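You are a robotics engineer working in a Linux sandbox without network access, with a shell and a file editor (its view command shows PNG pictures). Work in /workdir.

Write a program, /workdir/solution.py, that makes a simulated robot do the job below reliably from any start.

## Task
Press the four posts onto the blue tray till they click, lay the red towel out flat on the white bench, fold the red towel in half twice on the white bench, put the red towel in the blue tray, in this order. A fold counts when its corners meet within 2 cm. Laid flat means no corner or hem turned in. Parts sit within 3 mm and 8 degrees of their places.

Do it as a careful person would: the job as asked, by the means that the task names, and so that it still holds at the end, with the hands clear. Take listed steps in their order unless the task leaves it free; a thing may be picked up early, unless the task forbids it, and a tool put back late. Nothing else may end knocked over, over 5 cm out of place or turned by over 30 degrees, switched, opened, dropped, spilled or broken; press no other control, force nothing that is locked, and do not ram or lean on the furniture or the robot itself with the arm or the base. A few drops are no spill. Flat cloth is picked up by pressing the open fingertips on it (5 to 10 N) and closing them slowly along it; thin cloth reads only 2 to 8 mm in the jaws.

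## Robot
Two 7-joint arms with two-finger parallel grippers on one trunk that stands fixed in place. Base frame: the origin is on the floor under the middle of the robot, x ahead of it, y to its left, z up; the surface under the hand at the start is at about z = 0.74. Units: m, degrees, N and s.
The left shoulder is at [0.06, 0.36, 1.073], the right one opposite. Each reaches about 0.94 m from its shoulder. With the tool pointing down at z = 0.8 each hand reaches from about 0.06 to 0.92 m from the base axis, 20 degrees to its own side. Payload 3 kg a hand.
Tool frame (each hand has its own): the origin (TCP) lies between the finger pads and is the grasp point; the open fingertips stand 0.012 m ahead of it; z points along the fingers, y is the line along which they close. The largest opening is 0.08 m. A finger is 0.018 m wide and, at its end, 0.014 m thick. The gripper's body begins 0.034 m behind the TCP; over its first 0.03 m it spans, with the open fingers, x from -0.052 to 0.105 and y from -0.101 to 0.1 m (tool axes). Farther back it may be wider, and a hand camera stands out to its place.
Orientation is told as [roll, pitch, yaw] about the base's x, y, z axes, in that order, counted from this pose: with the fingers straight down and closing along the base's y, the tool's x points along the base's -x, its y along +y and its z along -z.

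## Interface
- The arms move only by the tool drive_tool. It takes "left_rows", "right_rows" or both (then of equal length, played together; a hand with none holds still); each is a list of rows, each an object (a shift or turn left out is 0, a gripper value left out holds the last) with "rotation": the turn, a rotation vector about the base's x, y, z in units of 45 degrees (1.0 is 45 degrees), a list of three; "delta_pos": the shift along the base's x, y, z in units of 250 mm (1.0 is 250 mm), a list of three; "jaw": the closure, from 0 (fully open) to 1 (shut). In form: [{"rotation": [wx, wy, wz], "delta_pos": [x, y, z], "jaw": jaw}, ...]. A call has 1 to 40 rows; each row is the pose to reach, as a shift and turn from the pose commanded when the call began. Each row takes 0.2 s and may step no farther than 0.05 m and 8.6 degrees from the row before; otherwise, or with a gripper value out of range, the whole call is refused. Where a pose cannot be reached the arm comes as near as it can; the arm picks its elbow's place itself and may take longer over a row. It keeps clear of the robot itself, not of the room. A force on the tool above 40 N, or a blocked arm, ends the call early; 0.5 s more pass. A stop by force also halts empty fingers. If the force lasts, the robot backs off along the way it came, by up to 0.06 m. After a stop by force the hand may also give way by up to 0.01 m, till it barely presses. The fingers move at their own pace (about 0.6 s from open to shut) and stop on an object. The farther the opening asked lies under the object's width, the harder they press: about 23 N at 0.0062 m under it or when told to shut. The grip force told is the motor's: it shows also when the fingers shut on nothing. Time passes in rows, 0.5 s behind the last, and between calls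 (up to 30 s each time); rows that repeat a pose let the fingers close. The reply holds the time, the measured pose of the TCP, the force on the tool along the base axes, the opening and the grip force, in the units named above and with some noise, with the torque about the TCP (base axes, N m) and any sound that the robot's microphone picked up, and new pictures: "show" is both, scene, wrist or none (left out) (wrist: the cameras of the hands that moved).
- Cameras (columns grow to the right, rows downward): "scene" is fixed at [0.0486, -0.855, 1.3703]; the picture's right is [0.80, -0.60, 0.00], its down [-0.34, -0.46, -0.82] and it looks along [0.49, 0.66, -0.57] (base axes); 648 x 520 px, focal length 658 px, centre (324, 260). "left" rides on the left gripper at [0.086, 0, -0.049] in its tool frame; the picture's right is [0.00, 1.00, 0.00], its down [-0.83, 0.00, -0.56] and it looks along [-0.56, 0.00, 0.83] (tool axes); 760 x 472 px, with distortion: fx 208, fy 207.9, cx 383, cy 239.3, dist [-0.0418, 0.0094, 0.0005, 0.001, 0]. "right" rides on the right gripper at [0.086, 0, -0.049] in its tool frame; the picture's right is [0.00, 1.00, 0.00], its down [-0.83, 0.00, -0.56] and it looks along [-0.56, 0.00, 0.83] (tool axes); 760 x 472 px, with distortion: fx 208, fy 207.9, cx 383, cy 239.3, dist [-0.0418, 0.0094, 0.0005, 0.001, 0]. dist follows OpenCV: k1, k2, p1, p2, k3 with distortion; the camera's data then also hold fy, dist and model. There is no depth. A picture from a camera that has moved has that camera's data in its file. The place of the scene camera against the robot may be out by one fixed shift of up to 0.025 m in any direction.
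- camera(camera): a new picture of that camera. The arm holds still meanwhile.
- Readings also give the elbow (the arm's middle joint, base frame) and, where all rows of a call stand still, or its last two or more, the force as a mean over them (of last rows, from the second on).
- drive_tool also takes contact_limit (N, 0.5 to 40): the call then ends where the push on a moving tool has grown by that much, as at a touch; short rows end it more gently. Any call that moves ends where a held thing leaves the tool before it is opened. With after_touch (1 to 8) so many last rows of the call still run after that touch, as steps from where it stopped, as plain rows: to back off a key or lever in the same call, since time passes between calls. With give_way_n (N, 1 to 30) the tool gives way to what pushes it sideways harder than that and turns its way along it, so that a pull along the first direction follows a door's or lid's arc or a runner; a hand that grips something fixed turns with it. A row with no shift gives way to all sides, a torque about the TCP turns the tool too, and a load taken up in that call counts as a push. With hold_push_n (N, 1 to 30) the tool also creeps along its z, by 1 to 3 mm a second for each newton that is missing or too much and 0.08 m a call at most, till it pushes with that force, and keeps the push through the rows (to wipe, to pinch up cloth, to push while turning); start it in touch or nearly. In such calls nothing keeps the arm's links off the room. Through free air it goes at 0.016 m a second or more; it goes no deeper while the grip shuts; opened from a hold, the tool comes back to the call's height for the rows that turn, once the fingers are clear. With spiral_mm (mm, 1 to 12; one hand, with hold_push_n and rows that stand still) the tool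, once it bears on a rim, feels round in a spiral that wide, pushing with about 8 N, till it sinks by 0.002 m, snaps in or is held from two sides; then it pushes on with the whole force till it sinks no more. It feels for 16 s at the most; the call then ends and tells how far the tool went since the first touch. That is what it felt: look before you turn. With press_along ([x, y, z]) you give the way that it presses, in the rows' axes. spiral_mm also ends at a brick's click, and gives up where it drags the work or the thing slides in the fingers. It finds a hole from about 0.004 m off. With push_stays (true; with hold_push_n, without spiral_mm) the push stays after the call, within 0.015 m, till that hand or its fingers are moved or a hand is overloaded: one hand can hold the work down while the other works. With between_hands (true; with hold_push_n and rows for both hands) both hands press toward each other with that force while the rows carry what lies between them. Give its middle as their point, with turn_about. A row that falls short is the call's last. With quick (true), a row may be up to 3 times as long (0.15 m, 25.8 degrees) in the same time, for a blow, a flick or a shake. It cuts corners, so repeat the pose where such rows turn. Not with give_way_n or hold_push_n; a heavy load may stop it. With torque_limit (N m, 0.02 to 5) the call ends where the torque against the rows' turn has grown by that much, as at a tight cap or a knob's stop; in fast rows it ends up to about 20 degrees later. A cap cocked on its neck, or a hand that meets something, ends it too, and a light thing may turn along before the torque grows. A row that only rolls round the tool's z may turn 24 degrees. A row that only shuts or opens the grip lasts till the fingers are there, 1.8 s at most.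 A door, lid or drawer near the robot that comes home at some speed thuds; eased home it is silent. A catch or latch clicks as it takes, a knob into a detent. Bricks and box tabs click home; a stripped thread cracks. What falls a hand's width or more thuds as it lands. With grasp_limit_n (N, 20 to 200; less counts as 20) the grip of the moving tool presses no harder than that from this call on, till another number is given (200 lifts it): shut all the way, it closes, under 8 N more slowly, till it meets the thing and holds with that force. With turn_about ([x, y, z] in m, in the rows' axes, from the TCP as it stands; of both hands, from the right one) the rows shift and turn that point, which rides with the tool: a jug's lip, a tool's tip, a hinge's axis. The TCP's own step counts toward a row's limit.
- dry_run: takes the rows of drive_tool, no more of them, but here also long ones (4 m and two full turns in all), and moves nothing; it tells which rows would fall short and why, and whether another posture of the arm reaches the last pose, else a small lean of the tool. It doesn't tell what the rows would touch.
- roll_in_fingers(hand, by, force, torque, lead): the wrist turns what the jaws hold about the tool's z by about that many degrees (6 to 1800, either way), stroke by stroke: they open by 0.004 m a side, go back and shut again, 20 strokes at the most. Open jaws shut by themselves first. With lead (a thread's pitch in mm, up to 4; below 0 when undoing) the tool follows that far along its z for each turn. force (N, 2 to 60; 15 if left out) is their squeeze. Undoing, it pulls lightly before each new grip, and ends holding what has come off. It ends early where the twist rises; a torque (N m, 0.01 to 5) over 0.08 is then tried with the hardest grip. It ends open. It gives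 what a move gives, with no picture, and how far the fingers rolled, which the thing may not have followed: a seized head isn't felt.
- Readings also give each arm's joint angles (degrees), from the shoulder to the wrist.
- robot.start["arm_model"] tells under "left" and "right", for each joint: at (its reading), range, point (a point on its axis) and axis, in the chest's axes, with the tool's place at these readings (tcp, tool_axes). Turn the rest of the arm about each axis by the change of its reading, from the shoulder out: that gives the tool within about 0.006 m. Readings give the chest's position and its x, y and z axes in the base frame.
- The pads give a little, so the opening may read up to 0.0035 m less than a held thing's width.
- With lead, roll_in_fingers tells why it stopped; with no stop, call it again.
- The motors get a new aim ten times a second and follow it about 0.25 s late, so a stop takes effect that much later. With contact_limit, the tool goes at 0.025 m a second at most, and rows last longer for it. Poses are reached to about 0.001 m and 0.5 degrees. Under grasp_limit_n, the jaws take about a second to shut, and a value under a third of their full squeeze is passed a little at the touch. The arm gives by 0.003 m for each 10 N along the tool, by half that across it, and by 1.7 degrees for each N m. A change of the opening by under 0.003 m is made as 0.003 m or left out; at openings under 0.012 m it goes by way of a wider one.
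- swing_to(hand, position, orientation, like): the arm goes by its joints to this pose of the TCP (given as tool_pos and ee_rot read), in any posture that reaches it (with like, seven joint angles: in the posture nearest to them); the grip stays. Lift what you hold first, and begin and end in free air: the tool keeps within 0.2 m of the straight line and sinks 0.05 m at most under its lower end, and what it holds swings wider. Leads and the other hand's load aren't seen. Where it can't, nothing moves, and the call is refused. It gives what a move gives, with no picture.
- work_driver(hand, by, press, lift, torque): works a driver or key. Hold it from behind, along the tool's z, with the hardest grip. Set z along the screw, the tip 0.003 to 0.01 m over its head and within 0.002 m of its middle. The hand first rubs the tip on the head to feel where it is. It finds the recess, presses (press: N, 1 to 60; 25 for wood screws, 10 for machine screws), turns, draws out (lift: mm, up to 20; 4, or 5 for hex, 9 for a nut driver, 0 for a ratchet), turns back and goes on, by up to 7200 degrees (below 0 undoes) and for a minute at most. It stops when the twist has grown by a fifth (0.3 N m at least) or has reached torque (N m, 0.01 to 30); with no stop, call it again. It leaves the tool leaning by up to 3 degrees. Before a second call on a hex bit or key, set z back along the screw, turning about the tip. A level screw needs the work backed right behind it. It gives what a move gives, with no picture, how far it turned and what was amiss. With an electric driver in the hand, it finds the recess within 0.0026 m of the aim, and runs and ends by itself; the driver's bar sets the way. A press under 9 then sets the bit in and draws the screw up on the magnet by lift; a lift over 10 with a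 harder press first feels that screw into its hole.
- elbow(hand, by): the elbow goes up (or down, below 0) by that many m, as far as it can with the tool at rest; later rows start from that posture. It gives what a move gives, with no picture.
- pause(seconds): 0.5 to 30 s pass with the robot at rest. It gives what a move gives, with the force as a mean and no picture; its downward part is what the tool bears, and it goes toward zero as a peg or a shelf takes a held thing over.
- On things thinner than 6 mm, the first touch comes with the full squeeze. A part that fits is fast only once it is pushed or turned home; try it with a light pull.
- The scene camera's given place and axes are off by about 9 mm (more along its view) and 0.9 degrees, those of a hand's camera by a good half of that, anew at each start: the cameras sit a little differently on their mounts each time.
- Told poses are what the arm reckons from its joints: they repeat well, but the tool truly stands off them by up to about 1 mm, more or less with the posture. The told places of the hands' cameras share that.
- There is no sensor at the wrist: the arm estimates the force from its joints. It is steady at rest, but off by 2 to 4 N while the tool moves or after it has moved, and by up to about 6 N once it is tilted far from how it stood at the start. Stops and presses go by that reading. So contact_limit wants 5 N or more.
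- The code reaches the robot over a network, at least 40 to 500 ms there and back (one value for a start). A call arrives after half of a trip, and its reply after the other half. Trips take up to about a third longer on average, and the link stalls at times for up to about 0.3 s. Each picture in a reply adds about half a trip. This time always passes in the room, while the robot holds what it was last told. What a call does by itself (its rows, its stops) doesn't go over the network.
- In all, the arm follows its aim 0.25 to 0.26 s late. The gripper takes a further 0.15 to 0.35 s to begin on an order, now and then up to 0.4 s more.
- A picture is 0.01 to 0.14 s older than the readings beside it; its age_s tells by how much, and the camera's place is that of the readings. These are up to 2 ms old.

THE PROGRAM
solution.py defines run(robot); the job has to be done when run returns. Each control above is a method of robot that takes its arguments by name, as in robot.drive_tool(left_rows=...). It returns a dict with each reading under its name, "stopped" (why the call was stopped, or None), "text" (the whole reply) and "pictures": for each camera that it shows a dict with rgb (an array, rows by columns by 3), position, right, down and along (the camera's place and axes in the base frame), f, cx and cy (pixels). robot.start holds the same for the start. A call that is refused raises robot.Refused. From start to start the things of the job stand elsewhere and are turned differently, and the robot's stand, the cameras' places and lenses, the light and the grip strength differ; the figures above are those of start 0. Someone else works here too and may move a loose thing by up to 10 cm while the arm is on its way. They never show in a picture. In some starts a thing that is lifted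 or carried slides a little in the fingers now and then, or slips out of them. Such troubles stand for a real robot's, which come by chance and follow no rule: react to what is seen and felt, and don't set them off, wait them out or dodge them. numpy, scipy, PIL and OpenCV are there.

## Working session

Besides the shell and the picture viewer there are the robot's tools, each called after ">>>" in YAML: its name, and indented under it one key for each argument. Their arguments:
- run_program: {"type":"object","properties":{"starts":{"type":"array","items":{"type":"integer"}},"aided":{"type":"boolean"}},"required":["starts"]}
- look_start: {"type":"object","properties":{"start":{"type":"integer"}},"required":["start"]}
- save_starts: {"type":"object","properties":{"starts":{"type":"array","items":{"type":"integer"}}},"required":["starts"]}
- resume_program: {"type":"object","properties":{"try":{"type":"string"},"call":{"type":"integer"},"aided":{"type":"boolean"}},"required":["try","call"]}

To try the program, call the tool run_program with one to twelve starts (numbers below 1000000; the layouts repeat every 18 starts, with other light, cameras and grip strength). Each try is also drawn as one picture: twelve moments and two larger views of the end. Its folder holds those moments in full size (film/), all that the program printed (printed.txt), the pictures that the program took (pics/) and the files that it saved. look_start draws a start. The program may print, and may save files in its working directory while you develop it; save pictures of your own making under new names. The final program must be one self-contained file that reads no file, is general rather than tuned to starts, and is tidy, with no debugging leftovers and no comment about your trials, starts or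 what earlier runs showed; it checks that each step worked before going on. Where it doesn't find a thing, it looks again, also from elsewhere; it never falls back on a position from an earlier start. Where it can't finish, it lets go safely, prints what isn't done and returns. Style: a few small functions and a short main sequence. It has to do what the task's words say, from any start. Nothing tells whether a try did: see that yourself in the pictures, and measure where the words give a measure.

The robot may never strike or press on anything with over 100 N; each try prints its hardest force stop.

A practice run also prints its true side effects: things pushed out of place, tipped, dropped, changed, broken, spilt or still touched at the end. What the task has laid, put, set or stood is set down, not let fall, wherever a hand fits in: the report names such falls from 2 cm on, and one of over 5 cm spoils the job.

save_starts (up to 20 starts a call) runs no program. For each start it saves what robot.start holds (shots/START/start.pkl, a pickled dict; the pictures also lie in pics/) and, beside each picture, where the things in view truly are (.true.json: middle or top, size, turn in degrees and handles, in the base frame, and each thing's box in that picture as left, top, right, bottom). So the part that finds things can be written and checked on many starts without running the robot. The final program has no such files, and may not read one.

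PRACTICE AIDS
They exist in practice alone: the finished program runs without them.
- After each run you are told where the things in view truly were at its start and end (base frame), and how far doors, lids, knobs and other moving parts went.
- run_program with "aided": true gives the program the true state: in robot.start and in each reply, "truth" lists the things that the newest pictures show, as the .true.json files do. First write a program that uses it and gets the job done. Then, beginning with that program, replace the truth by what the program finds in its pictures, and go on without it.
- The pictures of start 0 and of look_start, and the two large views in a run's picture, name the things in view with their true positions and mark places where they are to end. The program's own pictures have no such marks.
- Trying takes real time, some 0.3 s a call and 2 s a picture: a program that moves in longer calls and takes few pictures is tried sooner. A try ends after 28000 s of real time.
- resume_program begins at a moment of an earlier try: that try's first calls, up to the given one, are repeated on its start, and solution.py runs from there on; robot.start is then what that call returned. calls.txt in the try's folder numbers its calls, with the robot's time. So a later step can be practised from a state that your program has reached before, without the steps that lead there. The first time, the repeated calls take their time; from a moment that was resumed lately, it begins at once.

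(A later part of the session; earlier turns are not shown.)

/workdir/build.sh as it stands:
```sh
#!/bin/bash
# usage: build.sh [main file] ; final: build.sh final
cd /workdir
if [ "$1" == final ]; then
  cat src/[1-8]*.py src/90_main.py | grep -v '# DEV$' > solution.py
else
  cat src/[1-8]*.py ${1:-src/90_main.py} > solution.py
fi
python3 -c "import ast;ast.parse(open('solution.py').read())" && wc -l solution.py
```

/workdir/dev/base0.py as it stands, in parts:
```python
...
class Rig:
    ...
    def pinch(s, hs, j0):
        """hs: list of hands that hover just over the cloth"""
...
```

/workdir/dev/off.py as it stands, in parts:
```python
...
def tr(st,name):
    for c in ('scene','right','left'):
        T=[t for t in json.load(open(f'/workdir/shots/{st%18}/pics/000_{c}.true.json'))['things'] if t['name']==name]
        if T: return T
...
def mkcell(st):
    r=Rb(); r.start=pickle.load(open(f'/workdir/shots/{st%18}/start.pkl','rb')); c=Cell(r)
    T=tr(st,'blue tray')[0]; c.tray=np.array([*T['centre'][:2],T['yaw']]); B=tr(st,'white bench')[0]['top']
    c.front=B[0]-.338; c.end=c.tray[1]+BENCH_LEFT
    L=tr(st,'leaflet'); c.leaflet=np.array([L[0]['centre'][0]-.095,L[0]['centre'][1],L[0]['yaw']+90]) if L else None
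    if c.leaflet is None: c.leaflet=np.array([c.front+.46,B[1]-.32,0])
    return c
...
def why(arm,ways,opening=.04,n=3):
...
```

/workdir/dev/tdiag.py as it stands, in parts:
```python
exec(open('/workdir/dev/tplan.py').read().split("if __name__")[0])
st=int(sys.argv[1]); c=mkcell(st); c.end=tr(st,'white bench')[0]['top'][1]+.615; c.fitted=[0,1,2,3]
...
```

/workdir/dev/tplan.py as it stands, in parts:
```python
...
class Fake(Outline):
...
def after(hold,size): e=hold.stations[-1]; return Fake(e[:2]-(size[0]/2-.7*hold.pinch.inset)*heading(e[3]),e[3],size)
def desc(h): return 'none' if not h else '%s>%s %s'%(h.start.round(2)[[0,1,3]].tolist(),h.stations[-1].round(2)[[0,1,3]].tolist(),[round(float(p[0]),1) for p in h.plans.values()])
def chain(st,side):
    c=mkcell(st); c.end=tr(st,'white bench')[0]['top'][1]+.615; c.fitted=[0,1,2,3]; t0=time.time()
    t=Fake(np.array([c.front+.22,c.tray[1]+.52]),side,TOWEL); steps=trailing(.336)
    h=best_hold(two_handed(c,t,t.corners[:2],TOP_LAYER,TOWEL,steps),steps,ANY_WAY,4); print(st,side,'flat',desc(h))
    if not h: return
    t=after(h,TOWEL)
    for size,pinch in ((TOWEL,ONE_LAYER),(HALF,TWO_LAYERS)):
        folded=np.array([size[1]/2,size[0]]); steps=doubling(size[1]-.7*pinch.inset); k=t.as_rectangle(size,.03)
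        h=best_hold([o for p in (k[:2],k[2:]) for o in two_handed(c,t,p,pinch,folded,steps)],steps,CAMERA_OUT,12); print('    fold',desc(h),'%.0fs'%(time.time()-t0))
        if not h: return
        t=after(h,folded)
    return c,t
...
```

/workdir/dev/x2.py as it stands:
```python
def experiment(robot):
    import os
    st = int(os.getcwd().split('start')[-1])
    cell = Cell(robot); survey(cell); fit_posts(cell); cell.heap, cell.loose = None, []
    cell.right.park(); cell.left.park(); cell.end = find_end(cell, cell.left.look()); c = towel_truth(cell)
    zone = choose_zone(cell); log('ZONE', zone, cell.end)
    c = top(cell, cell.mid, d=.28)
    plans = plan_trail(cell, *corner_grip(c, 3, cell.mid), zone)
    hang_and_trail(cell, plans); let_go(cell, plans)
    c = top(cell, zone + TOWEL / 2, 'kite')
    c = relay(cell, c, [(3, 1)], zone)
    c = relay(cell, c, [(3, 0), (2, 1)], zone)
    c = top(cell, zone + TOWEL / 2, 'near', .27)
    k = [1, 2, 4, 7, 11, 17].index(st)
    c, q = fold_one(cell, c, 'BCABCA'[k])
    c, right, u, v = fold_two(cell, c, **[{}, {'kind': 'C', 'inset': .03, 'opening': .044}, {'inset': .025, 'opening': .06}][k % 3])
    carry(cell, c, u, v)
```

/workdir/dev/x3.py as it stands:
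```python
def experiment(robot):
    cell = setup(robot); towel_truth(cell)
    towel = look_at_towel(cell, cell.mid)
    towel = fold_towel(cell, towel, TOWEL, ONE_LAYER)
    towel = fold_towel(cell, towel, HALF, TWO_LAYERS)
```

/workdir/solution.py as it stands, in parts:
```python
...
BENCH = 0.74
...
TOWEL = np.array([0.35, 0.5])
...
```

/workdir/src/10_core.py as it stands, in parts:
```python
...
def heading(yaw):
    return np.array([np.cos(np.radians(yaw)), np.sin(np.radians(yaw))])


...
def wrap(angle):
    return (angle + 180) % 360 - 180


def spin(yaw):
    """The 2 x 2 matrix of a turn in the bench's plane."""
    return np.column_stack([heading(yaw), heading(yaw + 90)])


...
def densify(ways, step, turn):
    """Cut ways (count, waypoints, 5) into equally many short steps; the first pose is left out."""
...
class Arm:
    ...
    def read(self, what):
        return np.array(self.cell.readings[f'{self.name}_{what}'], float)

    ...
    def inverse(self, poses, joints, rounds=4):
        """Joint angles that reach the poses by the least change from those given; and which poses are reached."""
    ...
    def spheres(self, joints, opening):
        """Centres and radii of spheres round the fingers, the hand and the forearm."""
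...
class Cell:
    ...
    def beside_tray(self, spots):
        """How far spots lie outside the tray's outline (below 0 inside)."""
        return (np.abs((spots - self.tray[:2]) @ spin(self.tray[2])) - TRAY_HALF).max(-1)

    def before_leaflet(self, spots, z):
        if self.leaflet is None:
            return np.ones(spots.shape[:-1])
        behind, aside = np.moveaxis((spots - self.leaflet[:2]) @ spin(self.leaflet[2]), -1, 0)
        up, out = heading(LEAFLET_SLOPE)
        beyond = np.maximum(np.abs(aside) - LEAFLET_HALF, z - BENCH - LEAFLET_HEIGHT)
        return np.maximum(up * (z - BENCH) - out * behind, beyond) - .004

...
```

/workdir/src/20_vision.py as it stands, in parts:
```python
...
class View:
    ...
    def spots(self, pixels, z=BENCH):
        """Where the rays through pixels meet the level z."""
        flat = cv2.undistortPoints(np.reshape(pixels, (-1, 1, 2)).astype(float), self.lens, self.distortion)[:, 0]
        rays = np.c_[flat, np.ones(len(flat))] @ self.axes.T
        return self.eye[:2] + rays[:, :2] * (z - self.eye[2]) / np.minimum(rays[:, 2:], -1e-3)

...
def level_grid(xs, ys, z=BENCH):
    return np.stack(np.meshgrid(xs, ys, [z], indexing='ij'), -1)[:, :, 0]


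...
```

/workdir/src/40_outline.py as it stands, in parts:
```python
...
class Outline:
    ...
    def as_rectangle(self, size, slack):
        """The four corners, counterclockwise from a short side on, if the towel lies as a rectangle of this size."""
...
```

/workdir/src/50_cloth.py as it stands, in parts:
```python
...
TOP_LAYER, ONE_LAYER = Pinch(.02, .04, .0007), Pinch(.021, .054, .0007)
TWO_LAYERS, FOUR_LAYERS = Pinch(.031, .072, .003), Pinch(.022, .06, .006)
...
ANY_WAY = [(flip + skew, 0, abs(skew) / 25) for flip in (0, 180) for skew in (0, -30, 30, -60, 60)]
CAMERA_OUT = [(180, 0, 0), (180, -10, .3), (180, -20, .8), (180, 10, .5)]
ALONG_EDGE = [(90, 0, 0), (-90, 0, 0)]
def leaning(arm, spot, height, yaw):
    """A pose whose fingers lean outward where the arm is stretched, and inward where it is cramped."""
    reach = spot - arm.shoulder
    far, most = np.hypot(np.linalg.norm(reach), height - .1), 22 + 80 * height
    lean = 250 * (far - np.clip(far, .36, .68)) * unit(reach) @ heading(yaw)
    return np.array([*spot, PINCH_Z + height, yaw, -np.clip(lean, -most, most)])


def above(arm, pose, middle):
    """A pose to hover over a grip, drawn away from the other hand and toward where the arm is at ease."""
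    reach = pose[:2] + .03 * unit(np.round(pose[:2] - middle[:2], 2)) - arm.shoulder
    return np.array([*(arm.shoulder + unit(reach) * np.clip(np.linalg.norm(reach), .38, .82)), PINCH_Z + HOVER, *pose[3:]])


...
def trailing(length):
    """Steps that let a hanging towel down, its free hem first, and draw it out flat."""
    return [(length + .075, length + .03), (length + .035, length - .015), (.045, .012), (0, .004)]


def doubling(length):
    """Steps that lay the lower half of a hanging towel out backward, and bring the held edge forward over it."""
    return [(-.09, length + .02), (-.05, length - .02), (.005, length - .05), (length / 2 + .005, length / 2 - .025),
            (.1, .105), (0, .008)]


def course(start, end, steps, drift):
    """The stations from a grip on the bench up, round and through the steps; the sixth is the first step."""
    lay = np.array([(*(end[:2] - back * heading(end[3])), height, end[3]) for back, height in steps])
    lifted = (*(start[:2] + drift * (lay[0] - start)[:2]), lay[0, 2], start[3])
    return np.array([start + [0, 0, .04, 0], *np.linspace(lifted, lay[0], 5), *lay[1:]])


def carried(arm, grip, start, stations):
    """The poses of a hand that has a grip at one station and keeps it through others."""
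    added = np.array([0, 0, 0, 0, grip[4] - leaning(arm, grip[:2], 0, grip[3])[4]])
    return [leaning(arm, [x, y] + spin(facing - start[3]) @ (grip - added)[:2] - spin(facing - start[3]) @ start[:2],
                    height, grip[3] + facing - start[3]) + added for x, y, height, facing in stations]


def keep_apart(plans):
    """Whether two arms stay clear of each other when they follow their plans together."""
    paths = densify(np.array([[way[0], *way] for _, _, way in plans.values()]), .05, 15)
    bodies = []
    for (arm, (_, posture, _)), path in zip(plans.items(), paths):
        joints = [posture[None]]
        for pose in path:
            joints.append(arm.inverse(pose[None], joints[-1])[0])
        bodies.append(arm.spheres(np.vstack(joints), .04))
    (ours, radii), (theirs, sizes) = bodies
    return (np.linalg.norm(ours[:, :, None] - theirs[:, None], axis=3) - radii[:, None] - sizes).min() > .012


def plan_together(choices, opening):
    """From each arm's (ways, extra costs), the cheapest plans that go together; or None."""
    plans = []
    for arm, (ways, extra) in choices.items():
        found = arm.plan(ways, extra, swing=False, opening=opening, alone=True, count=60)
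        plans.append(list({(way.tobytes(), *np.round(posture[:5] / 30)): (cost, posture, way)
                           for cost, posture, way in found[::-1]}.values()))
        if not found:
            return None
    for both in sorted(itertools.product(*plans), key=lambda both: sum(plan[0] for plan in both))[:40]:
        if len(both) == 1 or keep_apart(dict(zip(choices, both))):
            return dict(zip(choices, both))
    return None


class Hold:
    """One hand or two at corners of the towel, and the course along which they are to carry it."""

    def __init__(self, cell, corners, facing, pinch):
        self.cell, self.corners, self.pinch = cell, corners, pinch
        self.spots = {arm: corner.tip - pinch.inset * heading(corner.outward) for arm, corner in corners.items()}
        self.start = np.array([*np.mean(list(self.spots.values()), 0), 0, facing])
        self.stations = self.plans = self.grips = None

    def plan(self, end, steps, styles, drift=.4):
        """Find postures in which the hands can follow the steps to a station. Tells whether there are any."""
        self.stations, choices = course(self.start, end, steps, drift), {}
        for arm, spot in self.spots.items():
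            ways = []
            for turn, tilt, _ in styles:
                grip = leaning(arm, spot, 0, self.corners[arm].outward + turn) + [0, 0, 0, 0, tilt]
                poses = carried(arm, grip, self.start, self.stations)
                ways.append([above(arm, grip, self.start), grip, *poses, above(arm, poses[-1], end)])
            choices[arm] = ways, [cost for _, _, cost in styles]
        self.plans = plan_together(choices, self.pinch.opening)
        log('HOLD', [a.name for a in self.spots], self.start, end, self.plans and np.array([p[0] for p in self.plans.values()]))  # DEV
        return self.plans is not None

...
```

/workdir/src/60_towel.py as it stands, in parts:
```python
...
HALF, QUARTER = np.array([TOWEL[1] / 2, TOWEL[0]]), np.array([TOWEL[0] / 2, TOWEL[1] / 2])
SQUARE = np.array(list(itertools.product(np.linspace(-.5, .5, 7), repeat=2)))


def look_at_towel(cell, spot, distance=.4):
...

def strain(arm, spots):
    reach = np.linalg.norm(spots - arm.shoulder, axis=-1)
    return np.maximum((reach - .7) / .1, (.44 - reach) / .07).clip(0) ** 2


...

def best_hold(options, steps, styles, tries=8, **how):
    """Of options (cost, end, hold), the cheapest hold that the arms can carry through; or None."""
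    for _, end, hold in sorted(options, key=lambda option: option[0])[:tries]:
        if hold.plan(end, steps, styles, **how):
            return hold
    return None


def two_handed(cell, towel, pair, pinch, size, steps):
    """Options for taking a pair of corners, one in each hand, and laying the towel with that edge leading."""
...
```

```bash
cd /workdir && python3 - <<'EOF'
import re
s=open('src/50_cloth.py').read()
a=s.index('def keep_apart'); b=s.index('class Hold')
s=s[:a]+'''def plan_together(choices, opening):
    """From each arm's (ways, extra costs), the cheapest plans on which the arms keep clear of each other; or None."""
    plans = {}
    for arm, (ways, extra) in choices.items():
        found = arm.plan(ways, extra, swing=False, opening=opening, alone=True, count=200)
        plans[arm] = list({(way.tobytes(), *np.round(posture[:5] / 30)): (cost, posture, way)
                           for cost, posture, way in found[::-1]}.values())
        if not found:
            return None
    if len(plans) == 1:
        return {arm: min(plans[arm], key=lambda plan: plan[0])}
    paths = densify(np.array([[way[0], *way] for found in plans.values() for _, _, way in found]), .05, 15)
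    bodies = []
    for (arm, found), own in zip(plans.items(), np.split(paths, [len(paths) - len(plans[arm])])):
        joints = [np.array([posture for _, posture, _ in found])]
        for poses in own.swapaxes(0, 1):
            joints.append(arm.inverse(poses, joints[-1])[0])
        centres, radii = arm.spheres(np.hstack(joints).reshape(-1, 7), .04)
        bodies.append(zip(found, centres.reshape(len(found), len(joints), -1, 3)))
    for (one, ours), (other, theirs) in sorted(itertools.product(*bodies), key=lambda both: both[0][0][0] + both[1][0][0]):
        if (np.linalg.norm(ours[:, :, None] - theirs[:, None], axis=3) - radii[:, None] - radii).min() > .012:
            return dict(zip(plans, (one, other)))
    return None


'''+s[b:]
open('src/50_cloth.py','w').write(s)
s=open('src/60_towel.py').read()
a=s.index('def strain'); b=s.index('def best_hold')
s=s[:a]+'''def strain(arm, spots, height=0):
    reach = np.hypot(np.linalg.norm(spots - arm.shoulder, axis=-1), max(height - .1, 0))
    return np.maximum((reach - .7) / .08, (.44 - reach) / .07).clip(0) ** 2


def handiest_end(hold, facing, size, steps):
    """The cost of the best place to lay the towel with a size (depth, width), facing a way, and the station there."""
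    cell, turn = hold.cell, facing - hold.start[3]
    middles = level_grid(cell.front + np.arange(.1, .45, .015), cell.tray[1] + np.arange(.2, .8, .015))[..., :2].reshape(-1, 2)
    rim = middles[:, None] + (SQUARE * size) @ spin(facing).T
    room = np.min([cell.beside_tray(rim) - .1, cell.before_leaflet(rim, BENCH) - .055,
                   2 * (rim[..., 0] - cell.front - .045), .5 * (cell.end - .2 - rim[..., 1])], axis=(0, 2))
    costs = (np.minimum(room, 0) / .025) ** 2 + (turn / 120) ** 2
    costs += np.min([strain(cell.left, rim[:, a]) + strain(cell.right, rim[:, b]) for a, b in FLANKS], 0)
    ends = middles + (size[0] / 2 - .7 * hold.pinch.inset) * heading(facing)
    for arm, spot in hold.spots.items():
        hands = ends + spin(turn) @ (spot - hold.start[:2])
        costs += np.max([strain(arm, hands - back * heading(facing), height) for back, height in steps], 0) + strain(arm, spot)
    return costs.min() + np.linalg.norm(ends[costs.argmin()] - hold.start[:2]), np.array([*ends[costs.argmin()], 0, facing])


'''+s[b:]
s=s.replace("repeat=2)))\n","repeat=2)))\nFLANKS = [(0, 42), (42, 0), (6, 48), (48, 6)]  # the square's corners that the hands may take next\n",1)
open('src/60_towel.py','w').write(s)
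EOF
python3 dev/tplan.py 1 0 2 7
```

```text
1 180 flat [0.41, 0.29, 180.0]>[0.4, 0.23, 180.0] [0.6, 2.0]
    fold none 1s
1 0 flat [0.74, 0.29, 0.0]>[0.74, 0.27, 0.0] [0.7, 0.8]
    fold [0.57, 0.04, -90.0]>[0.69, 0.16, -30.0] [2.1, 1.8] 2s
    fold [0.51, 0.08, 240.0]>[0.48, 0.14, 180.0] [0.7, 1.0] 2s
0 180 flat none
0 0 flat [0.64, 0.1, 0.0]>[0.71, 0.11, -15.0] [0.4, 0.5]
    fold [0.49, -0.07, 255.0]>[0.46, 0.15, 165.0] [0.5, 0.9] 1s
    fold [0.53, -0.02, 255.0]>[0.43, -0.03, 195.0] [4.3, 0.5] 2s
2 180 flat [0.31, 0.54, 180.0]>[0.3, 0.46, 180.0] [0.7, 0.3]
    fold [0.46, 0.23, -90.0]>[0.58, 0.36, -45.0] [2.7, 2.6] 1s
    fold none 3s
2 0 flat none
7 180 flat [0.51, 0.28, 180.0]>[0.5, 0.21, 180.0] [1.0, 1.4]
    fold none 1s
7 0 flat none
```

```bash
cd /workdir && cat >> dev/tplan.py <<'EOF'
EOF
python3 - <<'EOF'
s=open('/workdir/dev/tplan.py').read()
s=s.replace("def chain(st,side):","""import os
def explain(options,steps,styles,n=4):
    if not os.environ.get('WHY'): return
    for cost,end,h in sorted(options,key=lambda o:o[0])[:n]:
        print('   option %.1f'%cost,h.start.round(2),end.round(2),{a.name:s.round(2).tolist() for a,s in h.spots.items()})
        st_=course(h.start,end,steps,.4)
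        for arm,spot in h.spots.items():
            ways=[]
            for turn,tilt,_ in styles:
                grip=leaning(arm,spot,0,h.corners[arm].outward+turn)+[0,0,0,0,tilt]; poses=carried(arm,grip,h.start,st_)
                ways.append([above(arm,grip,h.start),grip,*poses,above(arm,poses[-1],end)])
            why(arm,ways,h.pinch.opening,1)
def chain(st,side):""")
s=s.replace("    if not h: return\n    t=after(h,TOWEL)","    if not h: return explain(two_handed(c,t,t.corners[:2],TOP_LAYER,TOWEL,steps),steps,ANY_WAY,2)\n    t=after(h,TOWEL)")
s=s.replace("        if not h: return\n        t=after","        if not h: return explain([o for p in (k[:2],k[2:]) for o in two_handed(c,t,p,pinch,folded,steps)],steps,CAMERA_OUT,3)\n        t=after")
s=s.replace("c.fitted=[0,1,2,3]; t0","c.fitted=[0,1,2,3]; print('tray',c.tray,'front %.3f'%c.front); t0")
open('/workdir/dev/tplan.py','w').write(s)
EOF
WHY=1 python3 dev/tplan.py 1 0 2 7
```

```text
tray [ 0.63  -0.227 88.   ] front 0.355
1 180 flat [0.41, 0.29, 180.0]>[0.4, 0.23, 180.0] [0.6, 2.0]
    fold none 1s
   option 2.1 [  0.56  -0.01   0.   270.  ] [  0.47   0.23   0.   165.  ] {'right': [0.72, -0.01], 'left': [0.4, -0.01]}
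right alive 0
   dies (16, 56, [0.66, 0.08, 1.19, 495.0, 5.28], [40.0, 49.0, -8.0, 38.0, 1.0, 104.0, -100.0], 'reach')
left alive 11
   dies (52, 56, [0.51, 0.38, 0.76, 300.0, 0.0], [92.0, -86.0, -106.0, 137.0, -99.0, 77.0, -11.0], 'gap 28 0.001')
   best 0.61 (55, 56, [0.52, 0.41, 0.87, 300.0, 10.0], [42.0, 12.0, -45.0, 142.0, -1.0, 34.0, -62.0], 'gap 27 0.073')
   option 2.7 [  0.56  -0.01   0.   270.  ] [  0.45   0.18   0.   180.  ] {'right': [0.72, -0.01], 'left': [0.4, -0.01]}
right alive 0
   dies (16, 54, [0.65, 0.06, 1.22, 495.0, 5.44], [40.0, 45.0, -9.0, 38.0, 1.0, 105.0, -100.0], 'reach')
left alive 11
   dies (51, 53, [0.45, 0.36, 0.83, 315.0, 10.0], [89.0, -90.0, -93.0, 146.0, -91.0, 98.0, 10.0], 'gap 28 -0.002')
   best 0.89 (3, 53, [0.4, -0.01, 0.76, 405.0, 10.0], [14.0, 34.0, 27.0, 134.0, -16.0, 17.0, 97.0], 'gap 2 0.006')
   option 3.1 [  0.56  -0.01   0.   270.  ] [  0.49   0.27   0.   150.  ] {'right': [0.72, -0.01], 'left': [0.4, -0.01]}
right alive 0
   dies (15, 57, [0.68, 0.09, 1.15, 495.0, 5.3], [40.0, 51.0, -8.0, 38.0, 1.0, 100.0, -100.0], 'reach')
left alive 13
   dies (50, 57, [0.64, 0.37, 0.84, 285.0, 0.0], [109.0, -92.0, -92.0, 114.0, -93.0, 89.0, -32.0], 'reach')
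   best 0.44 (56, 57, [0.59, 0.43, 0.87, 285.0, 10.0], [32.0, 22.0, -38.0, 129.0, 6.0, 35.0, -83.0], 'gap 28 0.080')
tray [ 0.63  -0.227 88.   ] front 0.355
1 0 flat [0.74, 0.29, 0.0]>[0.74, 0.27, 0.0] [0.7, 0.8]
    fold [0.57, 0.04, -90.0]>[0.69, 0.16, -30.0] [2.1, 1.8] 2s
    fold [0.51, 0.08, 240.0]>[0.48, 0.14, 180.0] [0.7, 1.0] 2s
tray [  0.511  -0.421 -81.   ] front 0.255
0 180 flat none
   option 11.9 [  0.31   0.1    0.   180.  ] [  0.38   0.2    0.   165.  ] {'right': [0.31, -0.14], 'left': [0.31, 0.33]}
right alive 79
   dies (43, 44, [0.31, -0.06, 0.87, 180.0, 0.0], [-55.0, 6.0, 101.0, 158.0, -16.0, 24.0, -119.0], 'reach')
   best 2.34 (6, 44, [0.31, -0.14, 0.8, 225.0, -4.11], [22.0, 8.0, 16.0, 163.0, -12.0, 13.0, -175.0], 'gap 26 0.010')
left alive 1
   dies (10, 49, [0.37, 0.33, 0.89, 165.0, -16.88], [-48.0, -22.0, 58.0, 160.0, 20.0, 51.0, -202.0], 'reach')
   best 5.02 (45, 49, [0.44, 0.42, 0.76, 330.0, 0.0], [120.0, -28.0, -143.0, 149.0, -66.0, 18.0, 8.0], 'gap 2 0.010')
   option 15.1 [  0.31   0.1    0.   180.  ] [  0.37   0.2    0.   180.  ] {'right': [0.31, -0.14], 'left': [0.31, 0.33]}
right alive 74
   dies (24, 44, [0.78, -0.04, 1.12, 465.0, -6.17], [20.0, 55.0, 9.0, 38.0, -2.0, 100.0, -80.0], 'reach')
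   best 2.36 (6, 44, [0.31, -0.14, 0.8, 405.0, 4.11], [58.0, 8.0, -15.0, 163.0, 8.0, 13.0, -9.0], 'gap 26 0.009')
left alive 1
   dies (8, 46, [0.33, 0.34, 0.83, 165.0, -21.71], [-50.0, -4.0, 57.0, 164.0, 1.0, 40.0, -189.0], 'gap 26 -0.000')
   best 4.93 (39, 46, [0.42, 0.43, 0.77, 345.0, 0.0], [119.0, -23.0, -145.0, 154.0, -63.0, 15.0, 19.0], 'gap 24 0.018')
tray [  0.511  -0.421 -81.   ] front 0.255
0 0 flat [0.64, 0.1, 0.0]>[0.71, 0.11, -15.0] [0.4, 0.5]
    fold [0.49, -0.07, 255.0]>[0.46, 0.15, 165.0] [0.5, 0.9] 1s
    fold [0.53, -0.02, 255.0]>[0.43, -0.03, 195.0] [4.3, 0.5] 2s
tray [ 0.485  0.024 91.   ] front 0.255
2 180 flat [0.31, 0.54, 180.0]>[0.3, 0.46, 180.0] [0.7, 0.3]
    fold [0.46, 0.23, -90.0]>[0.58, 0.36, -45.0] [2.7, 2.6] 1s
    fold none 3s
   option 8.5 [  0.4    0.33   0.   225.  ] [  0.4    0.41   0.   165.  ] {'right': [0.47, 0.25], 'left': [0.32, 0.4]}
right alive 38
   dies (37, 41, [0.37, 0.31, 0.76, 30.0, -12.41], [102.0, 68.0, -46.0, 83.0, 53.0, 41.0, 12.0], 'gap 24 -0.010')
   best 0.05 (13, 41, [0.43, 0.29, 1.1, 90.0, -14.7], [43.0, 32.0, 22.0, 75.0, -5.0, 63.0, -28.0], 'gap 28 0.083')
left alive 1
   dies (10, 43, [0.31, 0.41, 0.91, 0.0, 24.54], [9.0, -21.0, -21.0, 164.0, -13.0, 61.0, -0.0], 'gap 26 -0.006')
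   best 3.49 (10, 43, [0.31, 0.41, 0.91, 0.0, 24.54], [44.0, -35.0, -59.0, 162.0, -33.0, 69.0, 18.0], 'gap 26 0.004')
   option 9.5 [  0.4    0.33   0.   225.  ] [  0.4    0.42   0.   150.  ] {'right': [0.47, 0.25], 'left': [0.32, 0.4]}
right alive 0
   dies (21, 41, [0.27, 0.38, 1.1, 15.0, -16.43], [97.0, 42.0, -34.0, 61.0, 8.0, 73.0, 56.0], 'gap 16 -0.018')
left alive 1
   dies (10, 43, [0.31, 0.42, 0.91, 0.0, 23.83], [9.0, -21.0, -21.0, 164.0, -13.0, 61.0, -1.0], 'gap 26 -0.005')
   best 3.49 (8, 43, [0.32, 0.41, 0.83, 0.0, 28.9], [74.0, -5.0, -83.0, 161.0, -12.0, 50.0, 2.0], 'gap 26 0.018')
   option 9.9 [  0.4    0.33   0.   225.  ] [  0.42   0.37   0.   180.  ] {'right': [0.47, 0.25], 'left': [0.32, 0.4]}
right alive 43
   dies (3, 37, [0.47, 0.25, 0.76, 90.0, -33.29], [52.0, 54.0, 7.0, 90.0, 60.0, 15.0, -91.0], 'gap 16 -0.008')
   best 0.0 None
left alive 1
   dies (10, 39, [0.31, 0.41, 0.91, 0.0, 24.37], [10.0, -21.0, -20.0, 164.0, -11.0, 61.0, 1.0], 'gap 26 -0.004')
   best 3.47 (8, 39, [0.32, 0.4, 0.83, 0.0, 29.08], [74.0, -5.0, -83.0, 160.0, -11.0, 50.0, 1.0], 'gap 26 0.018')
tray [ 0.485  0.024 91.   ] front 0.255
2 0 flat none
   option 8.6 [0.64 0.54 0.   0.  ] [0.64 0.49 0.   0.  ] {'right': [0.64, 0.31], 'left': [0.64, 0.78]}
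right alive 0
   dies (3, 44, [0.63, 0.29, 0.78, -105.0, 22.0], [38.0, 88.0, 34.0, 38.0, -26.0, 50.0, -202.0], 'reach')
left alive 91
   dies (31, 43, [0.43, 0.73, 0.92, 15.0, 0.0], [-157.0, -21.0, 114.0, 131.0, 28.0, 44.0, -50.0], 'reach')
   best 0.0 None
   option 9.3 [0.64 0.54 0.   0.  ] [  0.68   0.47   0.   -15.  ] {'right': [0.64, 0.31], 'left': [0.64, 0.78]}
right alive 0
   dies (3, 43, [0.63, 0.29, 0.78, -105.0, 22.0], [38.0, 88.0, 34.0, 38.0, -26.0, 50.0, -202.0], 'reach')
left alive 90
   dies (23, 38, [0.46, 0.77, 1.0, 240.0, 2.52], [-157.0, -20.0, 110.0, 120.0, 23.0, 52.0, -182.0], 'reach')
   best 0.0 None
tray [  0.714  -0.243 -88.   ] front 0.455
7 180 flat [0.51, 0.28, 180.0]>[0.5, 0.21, 180.0] [1.0, 1.4]
    fold none 1s
   option 6.1 [  0.66  -0.02   0.   270.  ] [  0.5    0.14   0.   180.  ] {'right': [0.82, -0.02], 'left': [0.5, -0.02]}
right alive 0
   dies (2, 54, [0.82, -0.03, 0.79, 495.0, 24.16], [33.0, 80.0, -16.0, 38.0, -9.0, 61.0, -100.0], 'reach')
left alive 23
   dies (48, 52, [0.5, 0.3, 0.76, 315.0, -20.0], [91.0, -89.0, -113.0, 143.0, -112.0, 56.0, 13.0], 'gap 28 -0.001')
   best 0.13 (51, 52, [0.5, 0.33, 0.87, 315.0, 10.0], [32.0, 9.0, -25.0, 142.0, -4.0, 38.0, -35.0], 'gap 27 0.072')
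   option 7.3 [  0.66  -0.02   0.   270.  ] [  0.55   0.21   0.   165.  ] {'right': [0.82, -0.02], 'left': [0.5, -0.02]}
right alive 0
   dies (2, 56, [0.82, -0.03, 0.79, 495.0, 24.16], [33.0, 80.0, -16.0, 38.0, -9.0, 61.0, -100.0], 'reach')
left alive 23
   dies (43, 56, [0.83, 0.3, 0.97, 300.0, -34.83], [131.0, -92.0, -84.0, 79.0, -75.0, 66.0, -34.0], 'reach')
   best 0.18 (55, 56, [0.6, 0.39, 0.87, 300.0, 10.0], [25.0, 22.0, -27.0, 125.0, 2.0, 40.0, -62.0], 'gap 28 0.080')
   option 9.0 [  0.66  -0.02   0.   270.  ] [  0.59   0.24   0.   150.  ] {'right': [0.82, -0.02], 'left': [0.5, -0.02]}
right alive 0
   dies (2, 58, [0.82, -0.03, 0.79, 495.0, 24.16], [33.0, 80.0, -16.0, 38.0, -9.0, 61.0, -100.0], 'reach')
left alive 0
   dies (44, 57, [0.89, 0.25, 0.97, 285.0, -25.66], [157.0, -83.0, -96.0, 38.0, -58.0, 81.0, -63.0], 'reach')
tray [  0.714  -0.243 -88.   ] front 0.455
7 0 flat none
   option 13.9 [0.84 0.28 0.   0.  ] [0.82 0.21 0.   0.  ] {'right': [0.84, 0.04], 'left': [0.84, 0.51]}
right alive 0
   dies (4, 44, [0.84, 0.04, 0.76, 15.0, -22.0], [39.0, 83.0, -27.0, 38.0, 27.0, 41.0, 8.0], 'reach')
left alive 104
   dies (39, 43, [0.82, 0.45, 0.76, 15.0, -22.32], [-157.0, -65.0, 146.0, 82.0, 55.0, 25.0, -21.0], 'reach')
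   best 0.0 None
   option 17.6 [0.84 0.28 0.   0.  ] [  0.88   0.2    0.   -15.  ] {'right': [0.84, 0.04], 'left': [0.84, 0.51]}
right alive 0
   dies (4, 43, [0.84, 0.04, 0.76, 15.0, -22.0], [39.0, 83.0, -27.0, 38.0, 27.0, 41.0, 8.0], 'reach')
left alive 0
   dies (34, 39, [0.94, 0.43, 0.76, 0.0, -22.32], [5.0, 81.0, -22.0, 39.0, 31.0, 41.0, -14.0], 'reach')
```

```bash
cd /workdir && python3 - <<'EOF'
s=open('src/50_cloth.py').read()
s=s.replace("grip = leaning(arm, spot, 0, self.corners[arm].outward + turn) + [0, 0, 0, 0, tilt]",
"grip = leaning(arm, spot, 0, self.corners[arm].outward + self.flanks[arm] * turn) + [0, 0, 0, 0, tilt]")
s=s.replace("        self.start = np.array([*np.mean","        self.flanks = {arm: np.copysign(1, wrap(corner.outward - facing)) for arm, corner in corners.items()}\n        self.start = np.array([*np.mean")
open('src/50_cloth.py','w').write(s)
EOF
cat > dev/tB.py <<'EOF'
exec(open('/workdir/dev/tplan.py').read().split("if __name__")[0])
import os
SK=float(os.environ.get('SK',25))
CLOSE=[(180+SK,t,abs(t+15)/30) for t in (0,-10,-20,-30)]
STRIP=np.array([.175,.5])
def chain(st):
    c=mkcell(st); c.end=tr(st,'white bench')[0]['top'][1]+.615; c.fitted=[0,1,2,3]; print(st,'tray',c.tray,'front %.3f'%c.front); t0=time.time()
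    for side in (180,):
        t=Fake(np.array([max(c.front+.23,.56),c.tray[1]+.5]),side,TOWEL); steps=trailing(.336)
        h=best_hold(two_handed(c,t,t.corners[:2],TOP_LAYER,TOWEL,steps),steps,ANY_WAY,4); print('   flat',desc(h))
        if not h: continue
        t=after(h,TOWEL); k=t.corners; steps=doubling(.335)
        h=best_hold([o for p in (k[:2],k[2:]) for o in two_handed(c,t,p,ONE_LAYER,STRIP,steps)],steps,CAMERA_OUT,12); print('   fold',desc(h),'%.0fs'%(time.time()-t0))
        if not h: explain([o for p in (k[:2],k[2:]) for o in two_handed(c,t,p,ONE_LAYER,STRIP,steps)],steps,CAMERA_OUT,2); continue
        t=after(h,STRIP); k=t.corners; steps=doubling(.48); O=[o for p in (k[1:3],[k[3],k[0]]) for o in two_handed(c,t,p,TWO_LAYERS,np.array([.25,.175]),steps)]
        h=best_hold(O,steps,CLOSE,12); print('   fold',desc(h),'%.0fs'%(time.time()-t0))
        if not h: explain(O,steps,CLOSE,2)
for st in map(int,sys.argv[1:]): chain(st)
EOF
sed -i 's/h.corners\[arm\].outward+turn/h.corners[arm].outward+h.flanks[arm]*turn/' dev/tplan.py
(python3 dev/tB.py 0 1 2 3 4 5 6 7 8 > /tmp/a.txt &  python3 dev/tB.py 9 10 11 12 13 14 15 16 17 > /tmp/b.txt; wait); cat /tmp/a.txt /tmp/b.txt
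```

```text
0 tray [  0.511  -0.421 -81.   ] front 0.255
   flat [0.4, 0.08, 180.0]>[0.38, 0.2, 165.0] [1.8, 2.4]
   fold [0.69, 0.11, -15.0]>[0.59, 0.15, -15.0] [0.1, 0.3] 1s
   fold [0.46, -0.05, 255.0]>[0.39, -0.05, 210.0] [4.0, 0.8] 3s
1 tray [ 0.63  -0.227 88.   ] front 0.355
   flat [0.42, 0.27, 180.0]>[0.4, 0.23, 180.0] [0.6, 2.0]
   fold [0.72, 0.23, 0.0]>[0.62, 0.24, -15.0] [0.1, 0.0] 1s
   fold [0.49, 0.04, 255.0]>[0.43, 0.09, 180.0] [1.0, 2.9] 2s
2 tray [ 0.485  0.024 91.   ] front 0.255
   flat [0.4, 0.52, 180.0]>[0.3, 0.46, 180.0] [0.6, 0.3]
   fold [0.3, 0.46, 180.0]>[0.39, 0.53, 165.0] [1.2, 0.4] 1s
   fold none 2s
3 tray [  0.475  -0.282 102.   ] front 0.255
   flat [0.4, 0.22, 180.0]>[0.36, 0.29, 165.0] [0.1, 2.3]
   fold [0.67, 0.21, -15.0]>[0.56, 0.27, -15.0] [0.5, 0.2] 1s
   fold [0.43, 0.07, 255.0]>[0.38, 0.01, 195.0] [0.7, 3.1] 2s
4 tray [  0.602  -0.193 177.   ] front 0.305
   flat [0.4, 0.31, 180.0]>[0.36, 0.32, 180.0] [0.0, 1.9]
   fold [0.69, 0.32, 0.0]>[0.57, 0.32, -15.0] [0.5, 0.1] 1s
   fold [0.44, 0.12, 255.0]>[0.44, 0.21, 165.0] [4.0, 2.9] 2s
5 tray [ 0.454 -0.268 75.   ] front 0.255
   flat [0.4, 0.23, 180.0]>[0.38, 0.23, 165.0] [0.6, 2.5]
   fold [0.69, 0.15, -15.0]>[0.55, 0.3, -15.0] [0.1, 0.2] 1s
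   fold [0.42, 0.1, 255.0]>[0.42, 0.07, 180.0] [0.7, 3.3] 2s
6 tray [  0.546  -0.253 153.   ] front 0.305
   flat [0.4, 0.25, 180.0]>[0.36, 0.32, 180.0] [0.0, 2.0]
   fold [0.69, 0.32, 0.0]>[0.57, 0.3, -15.0] [0.4, 0.1] 1s
   fold [0.44, 0.1, 255.0]>[0.46, 0.17, 165.0] [3.4, 3.0] 2s
7 tray [  0.714  -0.243 -88.   ] front 0.455
   flat [0.52, 0.26, 180.0]>[0.5, 0.21, 180.0] [1.0, 1.4]
   fold [0.5, 0.21, 180.0]>[0.51, 0.23, 180.0] [0.3, 0.2] 1s
   fold none 5s
8 tray [  0.63   -0.268 -87.   ] front 0.355
   flat [0.42, 0.23, 180.0]>[0.4, 0.19, 180.0] [0.2, 2.1]
   fold [0.72, 0.19, 0.0]>[0.62, 0.2, -15.0] [0.0, 0.0] 1s
   fold [0.49, -0.0, 255.0]>[0.43, 0.05, 180.0] [0.7, 2.7] 2s
9 tray [  0.524  -0.426 154.   ] front 0.305
   flat [0.4, 0.07, 180.0]>[0.38, 0.12, 180.0] [1.8, 2.5]
   fold [0.7, 0.12, 0.0]>[0.58, 0.15, -15.0] [0.3, 0.3] 1s
   fold [0.45, -0.06, 255.0]>[0.4, -0.01, 195.0] [4.2, 1.7] 2s
10 tray [   0.635   -0.325 -120.   ] front 0.405
   flat [0.47, 0.18, 180.0]>[0.45, 0.21, 180.0] [0.7, 0.9]
   fold [0.45, 0.21, 180.0]>[0.48, 0.25, 180.0] [0.0, 1.2] 1s
   fold none 6s
11 tray [   0.684   -0.304 -178.   ] front 0.405
   flat [0.47, 0.2, 180.0]>[0.45, 0.18, 180.0] [0.5, 1.1]
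   fold [0.45, 0.18, 180.0]>[0.49, 0.23, 180.0] [0.0, 1.2] 1s
   fold none 6s
12 tray [ 0.601 -0.223 99.   ] front 0.355
   flat [0.42, 0.28, 180.0]>[0.4, 0.25, 180.0] [0.0, 1.9]
   fold [0.4, 0.25, 180.0]>[0.47, 0.26, 180.0] [0.0, 2.4] 1s
   fold [0.54, 0.03, 270.0]>[0.46, 0.06, 210.0] [3.3, 4.3] 5s
13 tray [   0.495   -0.339 -114.   ] front 0.255
   flat [0.4, 0.16, 180.0]>[0.38, 0.23, 165.0] [0.5, 2.6]
   fold [0.69, 0.15, -15.0]>[0.58, 0.22, -15.0] [0.0, 0.3] 1s
   fold [0.45, 0.02, 255.0]>[0.42, 0.04, 180.0] [0.9, 3.3] 2s
14 tray [ 0.639 -0.307 -2.   ] front 0.405
   flat [0.47, 0.19, 180.0]>[0.45, 0.18, 180.0] [0.8, 1.1]
   fold [0.45, 0.18, 180.0]>[0.49, 0.22, 180.0] [0.6, 1.2] 1s
   fold none 6s
15 tray [  0.61   -0.356 126.   ] front 0.405
   flat [0.47, 0.14, 180.0]>[0.45, 0.17, 180.0] [0.1, 1.1]
   fold [0.45, 0.17, 180.0]>[0.49, 0.22, 180.0] [0.0, 1.2] 1s
   fold none 7s
16 tray [   0.584   -0.361 -158.   ] front 0.355
   flat [0.42, 0.14, 180.0]>[0.41, 0.18, 180.0] [0.2, 1.9]
   fold [0.74, 0.18, 0.0]>[0.62, 0.17, -15.0] [0.0, 0.0] 1s
   fold [0.49, -0.04, 255.0]>[0.43, 0.05, 180.0] [0.8, 2.6] 2s
17 tray [  0.525  -0.329 -99.   ] front 0.305
   flat [0.4, 0.17, 180.0]>[0.38, 0.17, 180.0] [0.6, 2.5]
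   fold [0.7, 0.17, 0.0]>[0.58, 0.18, -15.0] [0.0, 0.3] 1s
   fold [0.45, -0.02, 255.0]>[0.41, 0.02, 180.0] [0.7, 3.0] 2s
```

```bash
cd /workdir && python3 - <<'EOF'
s=open('src/50_cloth.py').read()
a=s.index('def course'); b=s.index('def carried')
s=s[:a]+'''def course(start, end, steps):
    """The stations from a grip on the bench up, round and through the steps; the sixth is the first step."""
    lay = np.array([(*(end[:2] - back * heading(end[3])), height, end[3]) for back, height in steps])
    return np.array([*np.linspace(start + [0, 0, .04, 0], lay[0], 6), *lay[1:]])


'''+s[b:]
s=s.replace("def plan(self, end, steps, styles, drift=.4):","def plan(self, end, steps, styles):").replace("course(self.start, end, steps, drift)","course(self.start, end, steps)")
s=s.replace("CAMERA_OUT = [(180, 0, 0), (180, -10, .3), (180, -20, .8), (180, 10, .5)]","CAMERA_OUT = [(180 + skew, tilt, abs(skew) / 30 - tilt / 30) for skew in (0, 25, -25, 45) for tilt in (0, -15)]")
open('src/50_cloth.py','w').write(s)
s=open('dev/tplan.py').read()
s=s.replace("course(h.start,end,steps,.4)","course(h.start,end,steps)")
open('dev/tplan.py','w').write(s)
EOF
cat > dev/tA.py <<'EOF'
exec(open('/workdir/dev/tplan.py').read().split("if __name__")[0])
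def noisy(t,size,rng):
    f=t.corners[0].outward+45
    return Fake(t.middle+rng.uniform(-.012,.012,2),f+rng.uniform(-3,3),size)
def chain(st,seed):
    rng=np.random.default_rng(seed*100+st)
    c=mkcell(st); c.end=tr(st,'white bench')[0]['top'][1]+.615; c.fitted=[0,1,2,3]; t0=time.time()
    side=(180,0)[seed%2]; line='%2d f%.2f y%.2f %3d'%(st,c.front,c.tray[1],side)
    t=Fake(np.array([max(c.front+.2,.56) if side else .5,c.tray[1]+.48]),side+rng.uniform(-15,15),TOWEL); steps=trailing(.336)
    O=two_handed(c,t,t.corners[:2],TOP_LAYER,TOWEL,steps); h=best_hold(O,steps,ANY_WAY,4); line+=' | '+desc(h)
    if not h: print(line); return explain(O,steps,ANY_WAY,2)
    t=noisy(after(h,TOWEL),TOWEL,rng)
    for size,pinch in ((TOWEL,ONE_LAYER),(HALF,TWO_LAYERS)):
        folded=np.array([size[1]/2,size[0]]); steps=doubling(size[1]-.7*pinch.inset); k=t.as_rectangle(size,.03)
        O=[o for p in (k[:2],k[2:]) for o in two_handed(c,t,p,pinch,folded,steps)]
        h=best_hold(O,steps,CAMERA_OUT,12); line+=' | '+desc(h)
        if not h: print(line); return explain(O,steps,CAMERA_OUT,3)
        t=noisy(after(h,folded),folded,rng)
    print(line,'%.0fs'%(time.time()-t0))
for st in map(int,sys.argv[1:]):
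    for seed in eval(os.environ.get('SEEDS','0,1')): chain(st,seed)
EOF
sed -i "s/^def desc(h).*/def desc(h): return 'none' if not h else '%.2f %.2f %3.0f>%.2f %.2f %3.0f %s'%(*h.start[[0,1,3]],*h.stations[-1][[0,1,3]],[round(float(p[0]),1) for p in h.plans.values()])/" dev/tplan.py
cat > dev/all.sh <<'EOF'
cd /workdir; (python3 $1 0 1 2 3 4 5 6 7 8 > /tmp/a.txt &  python3 $1 9 10 11 12 13 14 15 16 17 > /tmp/b.txt; wait); cat /tmp/a.txt /tmp/b.txt
EOF
bash dev/all.sh dev/tA.py
```

```text
 0 f0.25 y-0.42 180 | 0.40 0.05 184>0.38 0.20 165 [1.6, 2.5] | 0.46 -0.08 252>0.46 0.15 165 [0.0, 3.8] | 0.53 -0.01 256>0.43 -0.03 195 [2.2, 0.5] 2s
 0 f0.25 y-0.42   0 | 0.66 0.09  10>0.71 0.11 -15 [1.9, 0.6] | 0.48 -0.08 252>0.46 0.15 165 [0.2, 2.5] | 0.54 -0.02 257>0.43 -0.03 195 [2.4, 0.5] 2s
 1 f0.35 y-0.23 180 | 0.40 0.25 180>0.40 0.23 180 [0.6, 2.0] | 0.58 -0.02 273>0.47 0.23 165 [0.6, 3.2] | 0.54 0.05 257>0.48 0.14 180 [1.8, 1.4] 2s
 1 f0.35 y-0.23   0 | 0.66 0.29  13>0.74 0.27   0 [0.3, 0.8] | 0.57 0.04 271>0.47 0.23 165 [2.0, 2.9] | 0.54 0.06 257>0.48 0.14 180 [2.1, 1.5] 2s
 2 f0.25 y0.02 180 | 0.40 0.52 173>0.30 0.46 180 [0.6, 0.3] | 0.45 0.24 -92>0.58 0.36 -45 [2.5, 1.6] | none
 2 f0.25 y0.02   0 | 0.66 0.48 -10>0.64 0.49   0 [3.7, 0.6] | 0.47 0.27 -91>0.58 0.36 -45 [2.6, 1.2] | none
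 3 f0.25 y-0.28 180 | 0.40 0.23 168>0.36 0.29 165 [0.2, 1.7] | 0.45 0.03 -105>0.59 0.15 -30 [0.1, 0.9] | 0.40 0.07 -120>0.58 0.14 -30 [1.4, 1.5] 3s
 3 f0.25 y-0.28   0 | 0.66 0.18  -6>0.69 0.24 -15 [1.4, 0.0] | 0.48 0.04 -103>0.59 0.15 -30 [0.0, 1.7] | 0.42 0.06 239>0.45 0.10 180 [0.4, 3.7] 2s
 4 f0.30 y-0.19 180 | 0.40 0.25 193>0.36 0.32 180 [1.9, 3.9] | 0.51 0.10 -93>0.62 0.23 -15 [1.5, 1.2] | 0.48 0.11 -103>0.56 0.19 -45 [0.9, 1.3] 3s
 4 f0.30 y-0.19   0 | 0.66 0.32  10>0.69 0.34   0 [0.3, 1.0] | 0.52 0.10 -92>0.62 0.23 -15 [1.5, 1.2] | 0.47 0.12 -104>0.56 0.19 -45 [0.9, 1.3] 3s
 5 f0.25 y-0.27 180 | 0.40 0.19 189>0.38 0.23 165 [0.6, 3.8] | 0.48 -0.04 254>0.44 0.23 165 [0.2, 5.3] | 0.50 0.05 254>0.48 0.10 180 [1.2, 1.4] 2s
 5 f0.25 y-0.27   0 | 0.66 0.22   4>0.69 0.24 -15 [1.6, 0.1] | 0.49 0.04 255>0.42 0.14 180 [0.5, 5.0] | 0.54 -0.02 -88>0.58 0.06 -15 [1.6, 1.2] 3s
 6 f0.30 y-0.25 180 | 0.40 0.22 181>0.36 0.32 180 [0.3, 2.4] | 0.52 0.08 -91>0.62 0.20 -15 [1.5, 1.1] | 0.48 0.09 256>0.48 0.22 165 [0.7, 3.3] 3s
 6 f0.30 y-0.25   0 | 0.66 0.27  14>0.74 0.25 -15 [0.0, 0.0] | 0.51 0.06 255>0.43 0.25 180 [0.0, 5.0] | 0.55 0.09 -91>0.58 0.17 -30 [0.9, 1.1] 3s
 7 f0.46 y-0.24 180 | 0.49 0.23 184>0.50 0.21 180 [1.0, 1.5] | 0.66 -0.02 268>0.50 0.14 180 [1.9, 3.5] | 0.60 -0.01 267>0.52 0.11 180 [1.0, 2.7] 3s
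 7 f0.46 y-0.24   0 | 0.66 0.25   4>0.82 0.21   0 [1.7, 0.0] | 0.67 -0.02 271>0.50 0.14 180 [2.1, 3.4] | 0.61 -0.03 269>0.52 0.11 180 [1.0, 2.9] 4s
 8 f0.35 y-0.27 180 | 0.40 0.23 175>0.40 0.19 180 [0.3, 2.1] | 0.58 -0.05 272>0.47 0.20 165 [1.1, 1.5] | 0.54 0.02 255>0.48 0.10 180 [1.9, 0.8] 2s
 8 f0.35 y-0.27   0 | 0.66 0.24  11>0.74 0.22   0 [0.0, 1.4] | 0.57 -0.03 269>0.47 0.20 165 [0.4, 1.8] | 0.53 0.01 255>0.48 0.08 195 [1.6, 0.6] 2s
 9 f0.30 y-0.43 180 | 0.40 0.02 191>0.38 0.12 180 [4.1, 2.6] | 0.54 -0.11 272>0.46 0.09 180 [0.4, 1.2] | 0.58 -0.05 272>0.46 0.03 195 [1.6, 2.8] 3s
 9 f0.30 y-0.43   0 | 0.66 0.06   1>0.74 0.12 -15 [0.0, 0.1] | 0.53 -0.06 254>0.46 0.09 180 [0.2, 1.2] | 0.57 -0.07 268>0.46 0.03 195 [1.3, 2.8] 3s
10 f0.40 y-0.33 180 | 0.45 0.12 194>0.45 0.21 180 [2.8, 2.5] | 0.59 -0.02 268>0.50 0.17 165 [0.4, 0.9] | 0.57 -0.01 256>0.48 0.13 180 [0.2, 4.0] 3s
10 f0.40 y-0.33   0 | 0.66 0.19  13>0.79 0.21   0 [0.6, 0.5] | 0.63 -0.03 270>0.50 0.17 165 [1.3, 3.8] | 0.56 0.01 252>0.48 0.13 180 [1.8, 0.8] 3s
11 f0.40 y-0.30 180 | 0.45 0.21 169>0.45 0.18 180 [0.5, 1.1] | 0.60 -0.05 267>0.47 0.14 180 [0.3, 0.7] | 0.56 -0.01 267>0.48 0.09 180 [1.1, 3.8] 3s
11 f0.40 y-0.30   0 | 0.66 0.15 -10>0.79 0.21   0 [3.2, 0.3] | 0.62 -0.02 271>0.47 0.14 180 [0.9, 4.9] | 0.59 -0.03 272>0.48 0.09 180 [1.4, 3.4] 4s
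12 f0.35 y-0.22 180 | 0.40 0.28 173>0.40 0.25 180 [0.0, 1.9] | 0.56 0.00 268>0.47 0.25 165 [0.3, 2.8] | 0.53 0.06 256>0.48 0.14 180 [1.0, 1.6] 2s
12 f0.35 y-0.22   0 | 0.66 0.22 -12>0.74 0.28   0 [0.4, 0.8] | 0.57 0.05 267>0.47 0.25 165 [0.9, 3.0] | 0.53 0.07 257>0.48 0.14 180 [1.8, 1.7] 2s
13 f0.25 y-0.34 180 | 0.40 0.11 191>0.38 0.23 165 [0.5, 3.4] | 0.48 -0.03 254>0.42 0.12 180 [0.0, 4.6] | 0.53 -0.03 271>0.47 0.04 195 [3.5, 0.5] 3s
13 f0.25 y-0.34   0 | 0.66 0.11 -13>0.69 0.21 -15 [0.0, 0.1] | 0.47 0.01 -104>0.60 0.09 -15 [0.1, 1.4] | 0.45 -0.02 255>0.47 0.04 195 [1.7, 0.7] 3s
14 f0.40 y-0.31 180 | 0.45 0.15 190>0.45 0.18 180 [3.2, 2.3] | 0.62 -0.05 272>0.47 0.13 180 [1.3, 4.6] | 0.59 -0.02 272>0.48 0.10 180 [1.4, 3.7] 4s
14 f0.40 y-0.31   0 | 0.66 0.19   7>0.77 0.18   0 [2.0, 0.8] | 0.61 -0.06 271>0.47 0.13 180 [4.1, 1.6] | 0.58 -0.02 270>0.48 0.10 180 [1.1, 3.7] 3s
15 f0.40 y-0.36 180 | 0.44 0.11 186>0.45 0.17 180 [0.1, 1.9] | 0.61 -0.06 267>0.47 0.13 180 [1.2, 0.7] | 0.59 -0.03 271>0.50 0.05 195 [1.0, 2.4] 3s
15 f0.40 y-0.36   0 | 0.66 0.14   6>0.77 0.19   0 [1.3, 0.7] | 0.62 -0.04 272>0.47 0.13 180 [1.2, 4.5] | 0.57 -0.03 271>0.50 0.05 195 [1.0, 2.5] 4s
16 f0.35 y-0.36 180 | 0.40 0.11 182>0.41 0.18 180 [0.9, 2.6] | 0.57 -0.06 269>0.47 0.18 165 [0.4, 1.3] | 0.54 -0.01 257>0.47 0.03 195 [1.8, 0.5] 2s
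16 f0.35 y-0.36   0 | 0.66 0.09 -10>0.74 0.20   0 [1.1, 1.6] | 0.60 -0.02 273>0.47 0.18 165 [1.2, 1.3] | 0.53 0.01 254>0.47 0.03 195 [1.8, 0.5] 2s
17 f0.30 y-0.33 180 | 0.40 0.12 190>0.38 0.17 180 [1.6, 3.8] | 0.53 -0.06 269>0.47 0.08 180 [0.2, 0.9] | 0.58 -0.07 270>0.48 0.03 195 [1.2, 3.0] 3s
17 f0.30 y-0.33   0 | 0.66 0.18  11>0.74 0.13 -15 [0.0, 0.1] | 0.51 -0.05 254>0.47 0.08 180 [0.0, 1.3] | 0.59 -0.08 271>0.48 0.03 195 [1.7, 2.5] 3s
```

```bash
cd /workdir && cat dev/x_base.py dev/x3.py > /tmp/m.py; ./build.sh /tmp/m.py
```

```text
1273 solution.py
```

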